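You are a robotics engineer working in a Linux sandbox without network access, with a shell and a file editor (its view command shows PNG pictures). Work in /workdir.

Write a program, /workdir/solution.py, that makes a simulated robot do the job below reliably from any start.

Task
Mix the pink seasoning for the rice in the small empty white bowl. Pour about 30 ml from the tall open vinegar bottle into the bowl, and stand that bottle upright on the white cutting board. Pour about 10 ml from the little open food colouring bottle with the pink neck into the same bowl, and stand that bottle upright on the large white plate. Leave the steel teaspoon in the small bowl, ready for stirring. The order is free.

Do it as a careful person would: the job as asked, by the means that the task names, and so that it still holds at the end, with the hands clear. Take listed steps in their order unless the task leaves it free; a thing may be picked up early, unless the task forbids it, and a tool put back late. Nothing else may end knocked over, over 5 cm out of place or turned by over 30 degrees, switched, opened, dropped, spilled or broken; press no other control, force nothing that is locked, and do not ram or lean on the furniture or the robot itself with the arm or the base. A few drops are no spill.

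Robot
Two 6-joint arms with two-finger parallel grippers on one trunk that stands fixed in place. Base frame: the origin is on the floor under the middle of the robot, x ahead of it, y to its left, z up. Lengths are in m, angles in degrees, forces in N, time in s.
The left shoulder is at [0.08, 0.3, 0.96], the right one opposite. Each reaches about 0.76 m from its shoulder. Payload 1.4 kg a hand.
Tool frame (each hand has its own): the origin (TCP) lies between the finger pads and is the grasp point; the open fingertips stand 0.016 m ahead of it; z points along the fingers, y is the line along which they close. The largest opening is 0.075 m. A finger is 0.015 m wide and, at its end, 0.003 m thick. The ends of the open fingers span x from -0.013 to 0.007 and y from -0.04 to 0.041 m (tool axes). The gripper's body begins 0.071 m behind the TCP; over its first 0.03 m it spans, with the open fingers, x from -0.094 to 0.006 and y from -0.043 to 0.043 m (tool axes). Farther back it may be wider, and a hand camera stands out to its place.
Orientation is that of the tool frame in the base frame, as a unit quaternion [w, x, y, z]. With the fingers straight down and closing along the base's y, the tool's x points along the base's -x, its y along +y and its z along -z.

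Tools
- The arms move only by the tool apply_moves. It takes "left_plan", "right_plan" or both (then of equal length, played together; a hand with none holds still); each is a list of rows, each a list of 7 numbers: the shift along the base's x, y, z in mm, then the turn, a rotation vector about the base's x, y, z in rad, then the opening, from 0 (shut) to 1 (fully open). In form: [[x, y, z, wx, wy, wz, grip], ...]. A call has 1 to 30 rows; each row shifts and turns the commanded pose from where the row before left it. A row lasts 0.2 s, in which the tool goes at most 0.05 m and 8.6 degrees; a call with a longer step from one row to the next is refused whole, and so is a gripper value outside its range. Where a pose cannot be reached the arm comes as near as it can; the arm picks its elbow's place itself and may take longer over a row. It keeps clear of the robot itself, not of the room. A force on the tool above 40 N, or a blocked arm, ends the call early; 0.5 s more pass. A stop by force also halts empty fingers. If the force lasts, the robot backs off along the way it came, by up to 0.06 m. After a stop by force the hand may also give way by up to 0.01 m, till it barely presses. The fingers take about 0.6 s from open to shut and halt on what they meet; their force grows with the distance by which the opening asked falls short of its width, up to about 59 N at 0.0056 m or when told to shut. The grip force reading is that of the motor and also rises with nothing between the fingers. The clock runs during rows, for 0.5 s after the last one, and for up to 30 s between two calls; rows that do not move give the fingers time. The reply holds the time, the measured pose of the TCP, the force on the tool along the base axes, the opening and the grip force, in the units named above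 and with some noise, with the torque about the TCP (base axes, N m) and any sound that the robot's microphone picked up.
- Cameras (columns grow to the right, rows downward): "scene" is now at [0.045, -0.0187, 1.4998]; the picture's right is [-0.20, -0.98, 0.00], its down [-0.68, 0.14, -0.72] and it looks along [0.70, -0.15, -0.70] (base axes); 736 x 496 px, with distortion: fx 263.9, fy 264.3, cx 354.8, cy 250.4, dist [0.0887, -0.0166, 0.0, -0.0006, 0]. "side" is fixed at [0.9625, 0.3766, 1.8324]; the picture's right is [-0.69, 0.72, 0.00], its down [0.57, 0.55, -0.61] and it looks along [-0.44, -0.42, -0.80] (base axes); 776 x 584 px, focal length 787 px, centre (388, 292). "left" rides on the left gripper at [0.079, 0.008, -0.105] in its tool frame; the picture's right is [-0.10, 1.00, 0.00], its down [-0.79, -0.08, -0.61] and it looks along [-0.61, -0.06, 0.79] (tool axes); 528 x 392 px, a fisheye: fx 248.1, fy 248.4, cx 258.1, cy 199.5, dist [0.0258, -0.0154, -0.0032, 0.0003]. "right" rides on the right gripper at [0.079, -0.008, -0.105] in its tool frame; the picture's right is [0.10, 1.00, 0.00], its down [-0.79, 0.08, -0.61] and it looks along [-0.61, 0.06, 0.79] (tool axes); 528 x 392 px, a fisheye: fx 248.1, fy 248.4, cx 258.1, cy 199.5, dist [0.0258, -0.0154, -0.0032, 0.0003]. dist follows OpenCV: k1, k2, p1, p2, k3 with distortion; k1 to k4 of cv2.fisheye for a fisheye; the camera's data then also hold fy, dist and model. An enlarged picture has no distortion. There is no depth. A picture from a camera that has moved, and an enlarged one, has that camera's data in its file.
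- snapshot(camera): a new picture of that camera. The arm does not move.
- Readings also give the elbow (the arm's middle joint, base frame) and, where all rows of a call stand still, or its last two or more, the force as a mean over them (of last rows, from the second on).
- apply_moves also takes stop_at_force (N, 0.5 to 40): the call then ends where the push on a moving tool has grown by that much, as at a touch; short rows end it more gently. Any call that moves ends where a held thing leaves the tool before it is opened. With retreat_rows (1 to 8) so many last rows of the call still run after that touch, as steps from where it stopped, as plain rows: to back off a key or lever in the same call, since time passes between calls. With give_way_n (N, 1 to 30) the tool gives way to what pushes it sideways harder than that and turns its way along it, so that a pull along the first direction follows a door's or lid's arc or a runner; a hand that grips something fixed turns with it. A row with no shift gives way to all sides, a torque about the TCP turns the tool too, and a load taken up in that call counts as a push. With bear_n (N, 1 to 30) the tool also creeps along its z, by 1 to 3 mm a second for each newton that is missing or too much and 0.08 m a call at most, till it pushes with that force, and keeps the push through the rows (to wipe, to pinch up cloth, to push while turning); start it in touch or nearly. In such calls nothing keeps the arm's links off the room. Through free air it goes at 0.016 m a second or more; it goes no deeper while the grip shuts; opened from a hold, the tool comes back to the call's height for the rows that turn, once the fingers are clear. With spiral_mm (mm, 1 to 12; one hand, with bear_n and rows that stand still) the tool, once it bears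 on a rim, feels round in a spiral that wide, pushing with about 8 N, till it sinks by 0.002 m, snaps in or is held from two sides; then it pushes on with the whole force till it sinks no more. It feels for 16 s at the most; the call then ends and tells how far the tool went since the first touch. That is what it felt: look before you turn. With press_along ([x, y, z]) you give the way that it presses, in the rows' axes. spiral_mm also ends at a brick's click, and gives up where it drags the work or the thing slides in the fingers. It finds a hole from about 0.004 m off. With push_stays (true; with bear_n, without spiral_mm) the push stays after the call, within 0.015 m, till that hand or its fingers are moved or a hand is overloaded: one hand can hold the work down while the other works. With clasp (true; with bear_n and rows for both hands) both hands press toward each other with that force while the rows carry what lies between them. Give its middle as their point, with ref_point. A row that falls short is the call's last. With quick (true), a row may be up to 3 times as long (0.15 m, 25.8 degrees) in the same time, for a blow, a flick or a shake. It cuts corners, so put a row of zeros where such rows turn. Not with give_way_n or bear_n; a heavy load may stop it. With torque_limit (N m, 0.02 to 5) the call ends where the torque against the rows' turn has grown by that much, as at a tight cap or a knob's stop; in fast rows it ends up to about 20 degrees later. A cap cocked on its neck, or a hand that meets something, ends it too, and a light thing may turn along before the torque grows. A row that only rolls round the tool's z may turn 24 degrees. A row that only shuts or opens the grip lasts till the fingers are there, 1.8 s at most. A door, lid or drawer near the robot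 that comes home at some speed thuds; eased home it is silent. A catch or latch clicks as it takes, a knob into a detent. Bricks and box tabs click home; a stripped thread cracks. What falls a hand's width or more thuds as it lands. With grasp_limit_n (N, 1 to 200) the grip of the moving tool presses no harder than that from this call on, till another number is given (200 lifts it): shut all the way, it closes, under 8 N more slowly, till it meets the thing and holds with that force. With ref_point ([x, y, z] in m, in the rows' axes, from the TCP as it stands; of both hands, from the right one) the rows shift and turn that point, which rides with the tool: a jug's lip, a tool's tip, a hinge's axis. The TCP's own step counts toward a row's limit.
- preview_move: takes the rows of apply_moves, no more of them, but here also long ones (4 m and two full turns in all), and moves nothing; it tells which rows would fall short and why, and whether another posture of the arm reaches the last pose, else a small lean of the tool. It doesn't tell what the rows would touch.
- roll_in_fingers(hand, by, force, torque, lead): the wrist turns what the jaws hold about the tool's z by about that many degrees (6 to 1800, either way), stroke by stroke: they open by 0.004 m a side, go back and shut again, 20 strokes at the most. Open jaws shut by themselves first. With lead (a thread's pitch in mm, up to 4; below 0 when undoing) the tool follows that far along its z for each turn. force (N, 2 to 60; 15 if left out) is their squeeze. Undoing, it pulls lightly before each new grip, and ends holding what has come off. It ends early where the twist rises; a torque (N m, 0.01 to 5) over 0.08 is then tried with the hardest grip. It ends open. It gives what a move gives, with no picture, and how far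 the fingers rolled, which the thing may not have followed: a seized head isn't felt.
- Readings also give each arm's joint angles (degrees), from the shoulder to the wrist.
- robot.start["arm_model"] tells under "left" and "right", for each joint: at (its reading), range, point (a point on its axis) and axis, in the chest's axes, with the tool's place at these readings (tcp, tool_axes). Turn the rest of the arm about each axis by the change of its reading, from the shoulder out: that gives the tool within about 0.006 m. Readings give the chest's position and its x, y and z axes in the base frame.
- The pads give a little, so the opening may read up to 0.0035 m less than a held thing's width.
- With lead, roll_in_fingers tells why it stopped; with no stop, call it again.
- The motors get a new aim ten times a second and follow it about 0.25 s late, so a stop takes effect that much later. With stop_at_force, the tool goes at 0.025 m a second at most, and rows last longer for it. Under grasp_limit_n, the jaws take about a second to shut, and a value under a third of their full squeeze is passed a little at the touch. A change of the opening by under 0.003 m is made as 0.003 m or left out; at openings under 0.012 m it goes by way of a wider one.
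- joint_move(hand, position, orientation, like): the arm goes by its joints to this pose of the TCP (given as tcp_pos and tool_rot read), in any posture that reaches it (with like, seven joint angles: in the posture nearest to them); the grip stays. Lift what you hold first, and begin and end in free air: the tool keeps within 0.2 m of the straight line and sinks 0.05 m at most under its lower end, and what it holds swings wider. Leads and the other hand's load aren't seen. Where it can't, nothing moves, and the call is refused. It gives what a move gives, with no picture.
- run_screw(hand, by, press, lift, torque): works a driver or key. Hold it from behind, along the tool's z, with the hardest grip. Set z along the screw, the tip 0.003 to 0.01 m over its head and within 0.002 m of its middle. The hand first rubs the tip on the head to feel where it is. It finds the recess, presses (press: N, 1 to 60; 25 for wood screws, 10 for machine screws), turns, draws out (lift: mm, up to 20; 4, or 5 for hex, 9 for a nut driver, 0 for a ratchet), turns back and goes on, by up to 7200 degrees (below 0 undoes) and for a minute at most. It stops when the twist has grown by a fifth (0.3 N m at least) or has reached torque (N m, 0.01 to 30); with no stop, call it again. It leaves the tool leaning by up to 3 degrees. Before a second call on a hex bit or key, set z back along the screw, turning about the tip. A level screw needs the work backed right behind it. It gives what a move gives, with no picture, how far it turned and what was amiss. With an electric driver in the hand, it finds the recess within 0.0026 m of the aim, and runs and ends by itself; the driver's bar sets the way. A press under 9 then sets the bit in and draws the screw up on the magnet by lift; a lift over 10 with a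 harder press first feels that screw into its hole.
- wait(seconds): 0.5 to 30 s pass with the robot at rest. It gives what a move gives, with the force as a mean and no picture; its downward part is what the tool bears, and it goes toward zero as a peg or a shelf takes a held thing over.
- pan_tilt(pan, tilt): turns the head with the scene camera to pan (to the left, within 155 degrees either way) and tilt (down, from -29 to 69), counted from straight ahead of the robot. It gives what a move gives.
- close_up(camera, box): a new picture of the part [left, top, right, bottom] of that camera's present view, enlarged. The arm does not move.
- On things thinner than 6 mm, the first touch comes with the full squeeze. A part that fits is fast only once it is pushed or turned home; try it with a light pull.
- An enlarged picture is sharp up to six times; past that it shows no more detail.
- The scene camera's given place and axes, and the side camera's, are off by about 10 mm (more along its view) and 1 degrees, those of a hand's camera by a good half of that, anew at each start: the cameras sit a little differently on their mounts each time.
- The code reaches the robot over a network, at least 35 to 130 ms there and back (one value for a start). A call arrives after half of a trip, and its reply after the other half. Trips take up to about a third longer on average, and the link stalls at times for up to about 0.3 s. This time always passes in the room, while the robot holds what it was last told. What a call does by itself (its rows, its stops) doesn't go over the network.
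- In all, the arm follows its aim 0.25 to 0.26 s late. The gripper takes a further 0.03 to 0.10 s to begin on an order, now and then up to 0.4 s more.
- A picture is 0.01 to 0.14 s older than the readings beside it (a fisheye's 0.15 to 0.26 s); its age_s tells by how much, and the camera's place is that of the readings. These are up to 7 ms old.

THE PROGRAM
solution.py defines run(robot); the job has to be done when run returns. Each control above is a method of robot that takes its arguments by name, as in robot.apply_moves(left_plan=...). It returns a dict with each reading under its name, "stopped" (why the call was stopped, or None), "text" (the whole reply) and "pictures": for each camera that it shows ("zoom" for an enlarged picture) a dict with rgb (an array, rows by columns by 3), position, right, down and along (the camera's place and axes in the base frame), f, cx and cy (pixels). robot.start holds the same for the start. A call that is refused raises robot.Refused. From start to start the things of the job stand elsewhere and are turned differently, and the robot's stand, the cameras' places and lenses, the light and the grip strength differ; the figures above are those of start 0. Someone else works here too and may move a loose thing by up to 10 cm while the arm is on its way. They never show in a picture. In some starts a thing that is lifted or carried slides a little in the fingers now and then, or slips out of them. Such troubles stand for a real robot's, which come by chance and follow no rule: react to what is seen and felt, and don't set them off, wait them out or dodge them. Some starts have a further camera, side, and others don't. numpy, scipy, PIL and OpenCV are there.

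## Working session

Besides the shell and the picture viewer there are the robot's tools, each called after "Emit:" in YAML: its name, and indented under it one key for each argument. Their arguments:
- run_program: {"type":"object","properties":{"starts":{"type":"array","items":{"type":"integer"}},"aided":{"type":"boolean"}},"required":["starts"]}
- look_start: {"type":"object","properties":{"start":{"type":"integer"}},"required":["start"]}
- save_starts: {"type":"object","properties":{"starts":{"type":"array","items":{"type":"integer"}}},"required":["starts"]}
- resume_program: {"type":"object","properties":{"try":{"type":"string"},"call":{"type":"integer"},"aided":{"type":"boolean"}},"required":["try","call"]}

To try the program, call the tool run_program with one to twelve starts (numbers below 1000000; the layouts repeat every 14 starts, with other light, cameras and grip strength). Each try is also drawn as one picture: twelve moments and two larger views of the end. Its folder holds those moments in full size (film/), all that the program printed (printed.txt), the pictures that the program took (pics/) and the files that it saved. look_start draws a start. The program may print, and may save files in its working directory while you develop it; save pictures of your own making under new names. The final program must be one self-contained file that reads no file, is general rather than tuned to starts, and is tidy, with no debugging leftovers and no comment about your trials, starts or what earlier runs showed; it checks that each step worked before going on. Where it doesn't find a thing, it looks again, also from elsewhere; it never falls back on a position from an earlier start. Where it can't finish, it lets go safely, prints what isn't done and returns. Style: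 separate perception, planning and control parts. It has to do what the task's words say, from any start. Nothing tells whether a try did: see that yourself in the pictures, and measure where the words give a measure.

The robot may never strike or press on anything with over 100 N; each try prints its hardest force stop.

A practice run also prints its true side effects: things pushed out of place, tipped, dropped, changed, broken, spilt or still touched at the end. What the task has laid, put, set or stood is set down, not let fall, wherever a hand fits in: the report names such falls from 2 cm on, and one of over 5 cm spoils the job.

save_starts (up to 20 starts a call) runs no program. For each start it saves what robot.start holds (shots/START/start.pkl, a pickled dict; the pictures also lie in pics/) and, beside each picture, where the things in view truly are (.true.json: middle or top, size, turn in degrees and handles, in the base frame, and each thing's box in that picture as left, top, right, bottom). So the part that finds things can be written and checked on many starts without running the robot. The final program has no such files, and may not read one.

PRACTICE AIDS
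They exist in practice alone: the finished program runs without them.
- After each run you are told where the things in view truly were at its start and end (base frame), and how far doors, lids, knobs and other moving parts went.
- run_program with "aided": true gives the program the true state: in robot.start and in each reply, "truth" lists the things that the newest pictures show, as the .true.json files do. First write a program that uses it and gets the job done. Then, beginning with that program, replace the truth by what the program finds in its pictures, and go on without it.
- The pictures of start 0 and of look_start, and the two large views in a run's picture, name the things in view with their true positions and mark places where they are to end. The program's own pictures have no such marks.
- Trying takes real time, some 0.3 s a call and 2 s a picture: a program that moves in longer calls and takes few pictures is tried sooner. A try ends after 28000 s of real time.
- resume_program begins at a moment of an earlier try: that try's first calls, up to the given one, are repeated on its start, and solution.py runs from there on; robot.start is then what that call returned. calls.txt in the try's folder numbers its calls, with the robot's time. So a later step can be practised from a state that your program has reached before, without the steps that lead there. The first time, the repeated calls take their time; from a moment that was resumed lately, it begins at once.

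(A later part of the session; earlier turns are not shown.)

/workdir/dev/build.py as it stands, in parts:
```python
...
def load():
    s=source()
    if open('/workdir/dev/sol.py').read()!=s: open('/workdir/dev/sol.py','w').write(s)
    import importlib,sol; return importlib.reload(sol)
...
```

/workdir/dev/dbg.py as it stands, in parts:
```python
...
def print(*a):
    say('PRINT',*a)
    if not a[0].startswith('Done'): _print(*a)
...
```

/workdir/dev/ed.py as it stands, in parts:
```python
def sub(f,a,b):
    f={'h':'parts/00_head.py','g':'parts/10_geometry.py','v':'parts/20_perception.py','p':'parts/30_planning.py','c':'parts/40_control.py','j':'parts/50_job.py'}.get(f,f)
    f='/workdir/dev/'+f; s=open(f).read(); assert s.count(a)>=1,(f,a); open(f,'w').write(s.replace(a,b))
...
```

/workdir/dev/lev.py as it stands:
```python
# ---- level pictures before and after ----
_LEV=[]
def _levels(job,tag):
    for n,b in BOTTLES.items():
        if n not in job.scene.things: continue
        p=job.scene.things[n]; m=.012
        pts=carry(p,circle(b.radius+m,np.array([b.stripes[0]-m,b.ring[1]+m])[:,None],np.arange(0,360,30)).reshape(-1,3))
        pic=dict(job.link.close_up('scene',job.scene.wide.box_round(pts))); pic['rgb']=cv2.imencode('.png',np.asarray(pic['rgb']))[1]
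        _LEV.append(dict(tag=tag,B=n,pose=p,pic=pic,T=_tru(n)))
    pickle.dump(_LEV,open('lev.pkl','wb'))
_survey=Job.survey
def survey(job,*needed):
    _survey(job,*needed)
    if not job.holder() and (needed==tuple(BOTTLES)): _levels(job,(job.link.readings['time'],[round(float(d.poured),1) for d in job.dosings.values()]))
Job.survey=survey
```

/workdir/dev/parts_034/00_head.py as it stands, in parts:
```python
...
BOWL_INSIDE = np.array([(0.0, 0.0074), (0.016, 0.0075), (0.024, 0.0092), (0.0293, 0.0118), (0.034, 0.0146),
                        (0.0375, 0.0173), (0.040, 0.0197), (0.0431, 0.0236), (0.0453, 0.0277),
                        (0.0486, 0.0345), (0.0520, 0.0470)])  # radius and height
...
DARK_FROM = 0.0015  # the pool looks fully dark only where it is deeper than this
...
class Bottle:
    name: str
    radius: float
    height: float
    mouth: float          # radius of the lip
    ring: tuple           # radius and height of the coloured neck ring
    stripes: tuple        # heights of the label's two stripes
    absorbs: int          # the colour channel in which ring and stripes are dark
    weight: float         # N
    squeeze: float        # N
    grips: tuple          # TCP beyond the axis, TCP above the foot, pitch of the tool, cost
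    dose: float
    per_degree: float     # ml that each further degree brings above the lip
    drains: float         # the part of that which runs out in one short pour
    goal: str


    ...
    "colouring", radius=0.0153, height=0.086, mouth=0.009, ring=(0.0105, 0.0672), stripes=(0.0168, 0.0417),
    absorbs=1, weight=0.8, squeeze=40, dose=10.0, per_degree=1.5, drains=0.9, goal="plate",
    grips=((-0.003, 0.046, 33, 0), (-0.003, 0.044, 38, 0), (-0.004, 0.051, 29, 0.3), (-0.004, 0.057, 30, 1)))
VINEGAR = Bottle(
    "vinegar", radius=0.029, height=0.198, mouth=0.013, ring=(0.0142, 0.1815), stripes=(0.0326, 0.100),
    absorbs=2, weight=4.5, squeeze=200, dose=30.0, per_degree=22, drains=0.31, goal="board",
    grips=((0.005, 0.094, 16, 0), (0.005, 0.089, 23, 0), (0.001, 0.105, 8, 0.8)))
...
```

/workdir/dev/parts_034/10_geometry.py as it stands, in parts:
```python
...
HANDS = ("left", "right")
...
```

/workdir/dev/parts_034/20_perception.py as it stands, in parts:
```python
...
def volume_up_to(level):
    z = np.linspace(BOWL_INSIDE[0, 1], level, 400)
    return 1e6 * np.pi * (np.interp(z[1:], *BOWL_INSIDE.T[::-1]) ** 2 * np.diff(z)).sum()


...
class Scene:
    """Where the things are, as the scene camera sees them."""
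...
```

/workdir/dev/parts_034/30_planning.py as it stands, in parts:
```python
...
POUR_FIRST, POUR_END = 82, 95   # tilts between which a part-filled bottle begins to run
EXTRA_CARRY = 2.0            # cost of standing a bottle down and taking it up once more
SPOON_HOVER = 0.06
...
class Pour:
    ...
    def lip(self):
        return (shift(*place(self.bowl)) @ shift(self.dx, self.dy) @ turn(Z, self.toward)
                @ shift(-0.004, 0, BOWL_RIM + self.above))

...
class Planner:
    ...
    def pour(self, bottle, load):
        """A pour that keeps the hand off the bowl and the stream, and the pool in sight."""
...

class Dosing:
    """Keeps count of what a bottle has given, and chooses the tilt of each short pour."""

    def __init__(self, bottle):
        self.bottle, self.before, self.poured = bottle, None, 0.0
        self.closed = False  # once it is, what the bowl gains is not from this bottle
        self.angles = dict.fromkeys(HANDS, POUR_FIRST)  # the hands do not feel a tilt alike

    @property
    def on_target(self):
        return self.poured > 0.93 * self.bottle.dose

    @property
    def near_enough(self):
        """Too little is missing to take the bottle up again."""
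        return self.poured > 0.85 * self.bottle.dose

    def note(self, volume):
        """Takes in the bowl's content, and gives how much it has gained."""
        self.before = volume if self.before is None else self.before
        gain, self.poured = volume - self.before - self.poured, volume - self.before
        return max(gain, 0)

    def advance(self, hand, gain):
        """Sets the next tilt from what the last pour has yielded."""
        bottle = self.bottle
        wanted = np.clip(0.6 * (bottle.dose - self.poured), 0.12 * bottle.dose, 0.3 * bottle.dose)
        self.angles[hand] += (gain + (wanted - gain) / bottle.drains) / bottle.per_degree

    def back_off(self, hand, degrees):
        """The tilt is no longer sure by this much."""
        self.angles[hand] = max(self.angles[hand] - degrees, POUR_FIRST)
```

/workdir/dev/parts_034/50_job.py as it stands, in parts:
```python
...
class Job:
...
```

```bash
cd /workdir/dev; cat > g10.py <<'E'
from g9 import *
R=np.arange(.012,.05,.00002); RD=np.array([volume_up_to(np.interp(r,*BOWL_INSIDE.T)+DARK_FROM) for r in R]); rad=lambda x:np.interp(x,RD,R)*1e3
print([(x,round(float(rad(x)),2)) for x in (2.5,3,3.7,4.4,5.2,7.5,8.8,9.3,10,11,12,17.5,22.5,27,33,36,40,46.5,53,70,100)])
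for DD,edges in ((C,(7,8.95,9.2,9.45,9.7,10,10.4,11,11.6,13)),(V,(30,34,37,38.5,40.5,43,46,48,55))):
  for kind in ('over','park'):
    for a,b in zip(edges,edges[1:]):
        S=[d for d in DD if a<=d['read']<b and d['kind']==kind]
        if S: y=np.array([d['c']+d['v'] for d in S]); x=np.mean([d['read'] for d in S]); print(kind,len(S),f'{x:.2f} r {rad(x):.2f} true {y.mean():.2f} +-{y.std():.2f}')
E
python3 g10.py; grep -n "DARK_FROM\|volume_up_to\|BOWL_INSIDE" parts/*.py
```

```text
[(2.5, 17.72), (3, 18.96), (3.7, 20.6), (4.4, 22.16), (5.2, 23.84), (7.5, 25.84), (8.8, 26.82), (9.3, 27.18), (10, 27.67), (11, 28.36), (12, 29.02), (17.5, 31.77), (22.5, 33.94), (27, 35.34), (33, 37.05), (36, 37.79), (40, 38.62), (46.5, 39.93), (53, 40.89), (70, 43.17), (100, 45.64)]
over 2 8.91 r 26.90 true 8.15 +-0.41
over 4 9.12 r 27.05 true 8.92 +-0.57
over 5 9.34 r 27.21 true 9.10 +-0.39
over 6 9.54 r 27.35 true 9.70 +-0.49
over 6 9.86 r 27.58 true 10.73 +-0.28
over 3 10.24 r 27.84 true 11.31 +-0.23
over 3 10.62 r 28.10 true 12.51 +-0.66
over 1 11.14 r 28.45 true 12.26 +-0.00
over 4 11.97 r 29.00 true 14.62 +-0.39
park 2 8.83 r 26.84 true 8.15 +-0.41
park 6 9.09 r 27.03 true 8.79 +-0.31
park 5 9.30 r 27.18 true 9.46 +-0.41
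park 5 9.59 r 27.38 true 9.91 +-0.46
park 7 9.81 r 27.54 true 10.94 +-0.25
park 2 10.30 r 27.88 true 12.41 +-0.90
park 2 10.56 r 28.06 true 12.11 +-0.41
park 2 11.22 r 28.50 true 13.11 +-0.86
park 3 11.95 r 28.98 true 14.84 +-0.12
over 5 33.22 r 37.11 true 39.58 +-0.50
over 8 36.00 r 37.79 true 41.32 +-1.26
over 2 37.73 r 38.15 true 43.44 +-1.10
over 8 39.22 r 38.46 true 44.65 +-1.36
over 4 41.58 r 38.95 true 46.36 +-2.04
over 3 45.02 r 39.64 true 47.17 +-0.83
over 4 46.48 r 39.92 true 49.61 +-0.84
over 1 53.22 r 40.92 true 52.84 +-0.00
park 5 33.10 r 37.08 true 39.58 +-0.50
park 8 35.81 r 37.75 true 41.32 +-1.26
park 2 37.72 r 38.15 true 43.44 +-1.10
park 9 39.30 r 38.48 true 44.92 +-1.48
park 3 41.43 r 38.92 true 45.42 +-1.55
park 4 44.39 r 39.51 true 48.39 +-1.73
park 4 46.62 r 39.95 true 48.89 +-0.64
park 1 53.29 r 40.93 true 52.84 +-0.00
parts/00_head.py:33:BOWL_INSIDE = np.array([(0.0, 0.0074), (0.016, 0.0075), (0.024, 0.0092), (0.0293, 0.0118), (0.034, 0.0146),
parts/00_head.py:37:DARK_FROM = 0.0015  # the pool looks fully dark only where it is deeper than this
parts/20_perception.py:356:    wall = np.median(view.sample(green, carry(bowl, circle(*BOWL_INSIDE[-1], ROUND))))
parts/20_perception.py:360:def volume_up_to(level):
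parts/20_perception.py:361:    z = np.linspace(BOWL_INSIDE[0, 1], level, 400)
parts/20_perception.py:362:    return 1e6 * np.pi * (np.interp(z[1:], *BOWL_INSIDE.T[::-1]) ** 2 * np.diff(z)).sum()
parts/20_perception.py:368:    radii = np.arange(0.008, BOWL_INSIDE[-1, 0], 0.0001)
parts/20_perception.py:369:    walls = circle(radii, np.interp(radii, *BOWL_INSIDE.T), angles[:, None])
parts/20_perception.py:389:    return volume_up_to(np.interp(np.median(shores) + 0.01 * values[0], *BOWL_INSIDE.T) + DARK_FROM)
```

```bash
cd /workdir/dev; sed -n '/def trim/,/^    def [a-z_]*(self.*):$/p' parts/40_control.py | head -30; cat > g11.py <<'E'
from f3 import *
import re
R=np.arange(.012,.05,.00002)
def _vol(level):
    z=np.linspace(BOWL_INSIDE[0,1],level,400); return 1e6*np.pi*(np.interp(z[1:],*BOWL_INSIDE.T[::-1])**2*np.diff(z)).sum()
RD=np.array([_vol(np.interp(r,*BOWL_INSIDE.T)+.0015) for r in R])
SC=np.array([(0,0),(.017,.8),(.0206,2.8),(.0222,5),(.0258,6.9),(.0268,8),(.0276,10.7),(.029,14.7),(.034,29),(.0371,39.3),(.0385,44.4),(.041,53.5),(.0456,95),(.052,200)])
cal=lambda x:float(np.interp(np.interp(x,RD,R),*SC.T)) if x>.3 else 0.
def seqs(pat):
    out=[]
    for f in sorted(sum([glob.glob(f'/workdir/runs/{p}_*/dbg.txt') for p in pat],[])):
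        cur=None; vol=0; B=None; slid=False
        for l in open(f):
            if m:=re.search(r'find_bottle (\w\w\w)',l): B=m[1]
            if ' pour ' in l and 'toward' in l: cur=dict(r=f.split('/')[-2],B=B,rows=[],start=vol); out.append(cur)
            if m:=re.search(r'pool_volume ([\d.]+)',l): vol=cal(float(m[1]))
            if m:=re.search(r'trim tilt aim ([\d.]+) read ([\d.]+)',l): aim,read=float(m[1]),float(m[2])
            if 'check_hold True' in l: slid=True
            if ' advance ' in l: cur['rows'].append((aim,read,vol,slid)); slid=False
    return [s for s in out if len(s['rows'])>1]
if __name__=='__main__':
  S_=seqs(sys.argv[1:])
  for B in ('col','vin'):
    Xs=[]
    for s in S_:
        if s['B']!=B: continue
        a=np.array(s['rows'],float); v=np.maximum.accumulate(np.r_[s['start'],a[:,2]]); g=np.diff(v); k0=np.argmax(g>(.7 if B=='col' else 1.8))
        if s['start']<(1 if B=='col' else 17): print(B,s['r'][-7:],' '.join(f'{x[0]:.1f}/{x[1]:.1f}{"s"*int(x[3])}:{y:.1f}' for x,y in list(zip(a,g))[max(k0-1,0):]),f'= {v[-1]-s["start"]:.1f}')
        Xs+=[(g[k-1],a[k,0]-a[k-1,0],a[k,1]-a[k-1,1],g[k]) for k in range(k0+1,len(a)) if not a[k,3] and s['start']<(1 if B=='col' else 17)]
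    Xs=np.array(Xs)
    for cols in ((0,1),(0,2)):
        k=np.linalg.lstsq(Xs[:,cols],Xs[:,3],rcond=None)[0]; print(B,len(Xs),cols,k,(Xs[:,cols]@k-Xs[:,3]).std())
E
python3 g11.py 037 038
```

```text
    def trim(self):
        """Makes up in the moves to come for how far friction has left the hand beside its aim."""
        move = place(self.pose()) - place(self.aim)
        if norm(move) > 0.003:
            self.bias[0] -= 0.85 * move

    def set_fingers(self, width, **options):
col tart227 86.9/86.7:0.0 89.4/89.1:3.7 91.6/91.5:4.8 92.2/92.1:2.2 93.1/93.1:1.7 = 12.4
col tart228 84.4/84.2:0.0 86.2/86.0s:4.1 88.3/88.2:3.4 89.2/89.4:0.0 90.4/90.3:3.0 90.6/90.6s:0.4 91.5/91.3:0.0 92.5/92.7:3.8 = 14.6
col tart229 87.1/86.4:0.0 89.6/89.1:4.8 91.9/91.4:4.1 92.5/92.0:0.7 93.5/93.0:0.3 94.5/94.0:4.8 = 14.7
col tart230 86.4/85.9:0.0 88.6/88.3:3.9 90.5/90.2:3.6 91.0/90.9:0.9 91.9/91.6:1.3 = 9.8
col tart231 86.4/85.7:0.0 88.7/88.0:4.5 90.5/89.9:3.2 91.1/90.2:0.2 92.0/91.2:2.0 = 9.9
col tart232 82.0/81.9:0.0 84.6/84.4:1.8 87.0/86.8:1.5 89.6/89.3:5.7 90.4/90.1:2.8 91.4/91.3:2.3 = 14.1
col tart234 86.8/86.5:0.0 89.3/89.0:4.4 91.4/91.1:4.5 92.0/91.5:0.3 92.9/92.6:2.8 = 12.1
col tart235 82.0/81.3:0.0 84.1/83.8:3.6 85.9/85.6:3.4 86.5/86.1:0.5 87.3/87.0:0.2 88.2/87.9:3.2 = 11.0
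col tart236 82.0/81.6s:0.0 84.5/84.2:2.8 86.7/86.3:4.2 88.0/87.3:0.0 89.8/89.7:6.2 = 13.1
col tart239 84.3/83.7:0.0 86.0/85.6s:3.0 88.1/87.5:3.9 89.2/88.8:0.9 90.0/89.7:1.3 90.9/90.6:0.1 91.2/90.6s:2.6 = 11.8
col tart240 84.1/83.4:0.0 86.3/85.7:2.5 88.2/87.8:2.9 90.2/89.6:3.6 = 9.0
col tart247 84.5/84.1:0.0 87.1/86.3:2.7 89.4/89.1:4.6 90.6/90.3:2.4 91.5/91.2:1.5 92.5/92.0:0.0 93.5/93.0:4.0 = 15.3
col tart200 84.2/83.9:0.0 86.3/85.8:4.2 87.5/87.4s:0.8 = 4.9
col tart201 84.0/83.3:0.0 86.0/85.3:2.7 87.7/87.2:2.1 89.6/89.2:3.6 = 8.3
col tart202 86.1/85.6:0.0 88.2/87.8:3.6 89.9/89.7:3.3 90.5/89.8:0.1 91.3/90.8:2.1 = 9.1
col tart203 88.4/88.5:0.0 90.6/90.2:3.6 92.4/92.2:4.3 92.9/92.8:1.3 = 9.3
col tart204 86.3/85.9:0.0 88.4/87.9:5.1 90.2/89.9:4.3 = 9.4
col tart205 84.2/84.0:0.0 86.4/86.2:3.3 88.3/88.2:2.2 90.4/90.0:4.1 = 9.6
col tart206 86.3/85.8:0.0 87.7/87.3s:2.6 89.6/89.3:4.2 90.3/89.8:0.9 91.1/90.9:0.7 = 8.3
col tart207 84.0/83.2:0.0 85.9/85.0:5.0 87.5/86.9:1.0 89.0/88.4:4.7 = 10.7
col tart208 82.0/81.5:0.0 84.0/83.7:2.0 85.8/85.4:1.5 87.7/87.1:3.5 88.2/87.9:0.0 89.0/88.6:0.0 89.8/89.2:4.5 = 11.5
col tart209 86.4/85.7:0.0 88.6/87.8:2.0 90.5/90.0:3.2 92.6/92.1:3.4 93.2/92.8:2.0 = 10.6
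col tart210 84.2/83.4:0.0 86.4/85.5:2.0 88.4/87.9:1.3 90.6/89.8:4.5 91.1/90.5:1.8 = 9.6
col tart211 84.1/82.8:0.0 86.1/84.7:2.9 87.9/87.0:4.8 88.4/87.0:1.0 = 8.7
col 71 (0, 1) [-0.109  1.986] 1.2267460921617321
col 71 (0, 2) [-0.074  1.86 ] 1.2440346814878458
vin tart227 87.7/86.3:0.4 88.8/87.4:5.6 89.6/88.2:8.4 90.0/88.6:7.9 90.0/88.7:3.9 90.0/88.5:3.6 = 30.2
vin tart228 84.5/83.2:0.4 85.7/84.4:4.6 86.7/85.5:10.2 87.1/86.0:8.9 86.9/85.8:6.1 = 30.4
vin tart229 84.5/83.2:0.0 85.7/84.5:4.7 86.7/85.5:10.2 87.1/85.9:8.4 87.0/85.7:6.1 = 29.3
vin tart230 88.7/87.2:0.0 90.0/88.4:8.9 90.8/89.2:9.9 91.3/89.6:10.0 91.0/89.3:3.8 91.1/89.3:2.5 = 35.4
vin tart231 89.2/87.9:0.0 90.5/89.1:11.6 90.9/89.7:8.6 91.3/90.2:9.7 90.8/89.7:3.2 = 33.6
vin tart232 87.5/86.2:0.0 88.8/87.7:5.0 89.9/89.1:13.0 90.1/89.2:7.3 90.2/89.1:5.2 90.0/89.0:2.0 = 33.2
vin tart234 89.5/88.6:0.0 90.5/88.9:6.0 91.1/89.4:4.8 91.7/90.0:7.4 91.7/90.1:3.9 91.7/90.7:5.0 = 27.8
vin tart235 91.4/89.9:0.0 92.7/91.5:19.1 92.7/91.5:6.9 92.9/91.4:4.1 93.0/91.7:3.7 = 33.9
vin tart236 86.0/84.4:0.0 87.3/85.9:5.7 88.2/87.0:10.9 88.7/87.3:7.2 88.9/87.4:6.5 88.7/87.2:0.7 89.1/87.5:2.1 = 33.3
vin tart239 88.2/86.5:0.0 88.5/87.1s:12.8 88.4/86.7:6.8 87.7/86.1s:0.0 88.3/86.8:0.0 88.9/87.3:0.0 88.9/87.1s:9.7 = 29.9
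vin tart240 85.1/83.6:0.9 86.1/84.8:13.0 86.3/84.8:5.2 86.9/85.7:7.0 86.6/85.3:4.3 = 30.7
vin tart247 83.1/81.6:1.4 84.1/82.5:6.1 84.8/83.0:8.7 85.1/83.3:8.9 83.9/82.4s:0.0 83.7/82.0s:0.0 84.1/82.6:0.5 84.4/83.0:0.0 84.9/83.6:3.8 = 29.3
vin tart200 86.6/84.8:0.0 87.7/86.0:8.5 88.3/87.0:8.7 88.8/87.1:6.8 88.8/87.2:7.3 = 31.4
vin tart201 86.4/84.7:0.0 87.5/86.0:3.6 88.4/87.2:0.0 89.5/88.0:11.7 89.8/88.5:9.6 89.5/87.8:0.8 89.9/88.2:0.0 90.5/88.9:7.2 = 33.0
vin tart202 84.0/82.2:0.0 85.1/83.4:1.9 85.9/84.1:7.6 86.5/85.0:8.4 86.8/85.4:4.6 87.0/85.3:1.7 87.3/85.5:5.4 = 29.6
vin tart203 91.2/89.5:0.1 92.3/91.3:9.1 92.9/91.2:7.9 93.5/92.0:7.6 93.4/91.9:7.0 = 32.3
vin tart204 86.2/84.3s:0.0 87.3/85.7:3.0 88.3/86.6:9.5 88.0/86.3s:0.0 89.1/87.2:3.1 89.3/87.4s:6.4 89.5/87.7:7.8 = 30.4
vin tart205 86.0/84.5:0.0 87.0/85.8:2.2 87.8/86.4:9.4 88.2/87.0:8.1 88.3/87.5:4.5 88.3/87.1:3.9 = 28.1
vin tart206 86.9/85.2:0.0 88.0/86.3:8.5 88.5/86.7:6.7 89.2/87.4:7.7 89.2/87.5:6.2 = 29.8
vin tart209 88.3/86.2:0.0 89.3/87.2:10.8 89.6/87.5:9.6 89.4/87.7:3.2 89.5/87.5:3.9 = 28.0
vin tart211 87.9/86.4:0.0 88.9/87.5:3.9 89.7/88.0:0.0 90.6/89.1:5.1 91.1/89.9:8.9 91.2/89.8:5.3 91.2/89.6:0.7 91.5/90.2:7.5 = 31.5
vin 80 (0, 1) [0.567 6.15 ] 2.3608359064985476
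vin 80 (0, 2) [0.59  5.465] 2.3859134525743064
```

```bash
cd /workdir/dev; cat ed.py; python3 - <<'E'
def sub(f,a,b):
    s=open('parts/'+f).read(); assert s.count(a)==1,(f,a,s.count(a)); open('parts/'+f,'w').write(s.replace(a,b))
sub('00_head.py','DARK_FROM = 0.0015  # the pool looks fully dark only where it is deeper than this\n',
'''BOWL_SCALE = np.array([(0.0, 0), (0.017, 0.8), (0.0206, 2.6), (0.0222, 5), (0.0258, 6.9), (0.0268, 8),
                       (0.0276, 10.7), (0.029, 14.7), (0.034, 29), (0.0371, 39.3), (0.0385, 44.4),
                       (0.041, 53.5), (0.0456, 95), (0.052, 200)])  # radius of the pool's dark part, and ml
''')
sub('00_head.py','''    per_degree: float     # ml that each further degree brings above the lip
    drains: float         # the part of that which runs out in one short pour
''','''    portion: float        # the most that one short pour is to give
    runs_on: float        # the part of a pour's yield that comes again at the same tilt
    per_degree: float     # what each further degree adds to it
''')
sub('00_head.py','squeeze=40, dose=10.0, per_degree=1.5, drains=0.9, goal="plate",','squeeze=40, dose=10.0, portion=4.2, runs_on=0.0, per_degree=2.0, goal="plate",')
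sub('00_head.py','squeeze=200, dose=30.0, per_degree=22, drains=0.31, goal="board",','squeeze=200, dose=30.0, portion=8.0, runs_on=0.57, per_degree=6.2, goal="board",')
sub('20_perception.py','''def volume_up_to(level):
    z = np.linspace(BOWL_INSIDE[0, 1], level, 400)
    return 1e6 * np.pi * (np.interp(z[1:], *BOWL_INSIDE.T[::-1]) ** 2 * np.diff(z)).sum()


''','')
sub('20_perception.py','    return volume_up_to(np.interp(np.median(shores) + 0.01 * values[0], *BOWL_INSIDE.T) + DARK_FROM)','    return np.interp(np.median(shores) + 0.01 * values[0], *BOWL_SCALE.T)')
s=open('parts/30_planning.py').read(); k=s.index('class Dosing:')
s=s[:k]+'''class Dosing:
    """Keeps count of what a bottle has given, and chooses the tilt of each short pour."""

    def __init__(self, bottle):
        self.bottle, self.before, self.poured = bottle, None, 0.0
        self.was_on_target = False
        self.closed = False  # once it is, what the bowl gains is not from this bottle
        self.angles = dict.fromkeys(HANDS, POUR_FIRST)  # the hands do not feel a tilt alike

    @property
    def on_target(self):
        return self.poured > 0.91 * self.bottle.dose

    @property
    def near_enough(self):
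        """Too little is missing to take the bottle up again. A full dose stands unless clearly disproved."""
        return self.poured > (0.76 if self.was_on_target else 0.87) * self.bottle.dose

    def note(self, volume):
        """Takes in the bowl's content, and gives how much it has gained."""
        self.before = volume if self.before is None else self.before
        gain, self.poured = volume - self.before - self.poured, volume - self.before
        self.was_on_target |= self.on_target
        return max(gain, 0)

    def portion_of(self, missing):
        """Equal portions leave no small rest, which would hang at the lip."""
        return missing / max(np.ceil(missing / self.bottle.portion), 1)

    def advance(self, hand, gain):
        """Sets the next tilt from what the last pour has yielded.

        What has failed to run may all come at once, so the tilt then grows by less.
        """
        bottle, missing = self.bottle, self.bottle.dose - self.poured
        if gain > 0.45 * self.portion_of(missing + gain):
            self.angles[hand] += (self.portion_of(missing) - bottle.runs_on * gain) / bottle.per_degree
        else:
            self.angles[hand] += max(0.3 * missing / bottle.per_degree, POUR_CREEP)

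    def back_off(self, hand, degrees):
        """The tilt is no longer sure by this much."""
        self.angles[hand] = max(self.angles[hand] - degrees, POUR_FIRST)
'''
open('parts/30_planning.py','w').write(s)
sub('30_planning.py','EXTRA_CARRY = 2.0 ','POUR_CREEP = 0.3             # least rise of the tilt after a pour that has given nothing\nEXTRA_CARRY = 2.0 ')
E
cat > exp5.py <<'E'
# vinegar is stood on the counter first, where its level can be seen; no spoon
Job.add_spoon=lambda s:True
_put0=Job.put
def _put(job,arm,taker=None):
    return _put0(job,arm,taker or (arm if arm.load.name=='vinegar' else None))
Job.put=_put
_og=Scene.on_goal
Scene.on_goal=lambda s,b: True if b is VINEGAR else _og(s,b)
E
python3 build.py; python3 tidy.py; python3 build.py dbg.py lev.py exp5.py; python3 - <<'E'
import sys; sys.path.insert(0,'/workdir'); import solution as S
d=S.Dosing(S.COLOURING); d.note(0.)
for v in (0,0,3.5,7,7,10.3,10.3): d.advance('left',d.note(v)); print(v,round(d.angles['left'],2),d.on_target,d.near_enough)
E
```

```text
def sub(f,a,b):
    f={'h':'parts/00_head.py','g':'parts/10_geometry.py','v':'parts/20_perception.py','p':'parts/30_planning.py','c':'parts/40_control.py','j':'parts/50_job.py'}.get(f,f)
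    f='/workdir/dev/'+f; s=open(f).read(); assert s.count(a)>=1,(f,a); open(f,'w').write(s.replace(a,b))
import re
def between(f,a,b,new):
    f={'h':'parts/00_head.py','g':'parts/10_geometry.py','v':'parts/20_perception.py','p':'parts/30_planning.py','c':'parts/40_control.py','j':'parts/50_job.py'}.get(f,f)
    f='/workdir/dev/'+f; s=open(f).read(); i=s.index(a); j=s.index(b,i) if b else len(s); open(f,'w').write(s[:i]+new+s[j:])
1880 lines; long: []
trailing [] triple blank []
unused []
[]
[(1501, 'print(f"Giving up: {reason!r}")'), (1512, 'print(f"Trying again: {setback}")'), (1517, 'print(f"{\'Done\' if done else \'NOT done\'}: {what}")'), (1868, 'print(f"While letting go: {trouble!r}")')]
0 83.5 False False
0 85.0 False False
3.5 86.62 False False
7 88.12 False False
7 88.58 False False
10.3 88.42 True True
10.3 88.28 True True
```

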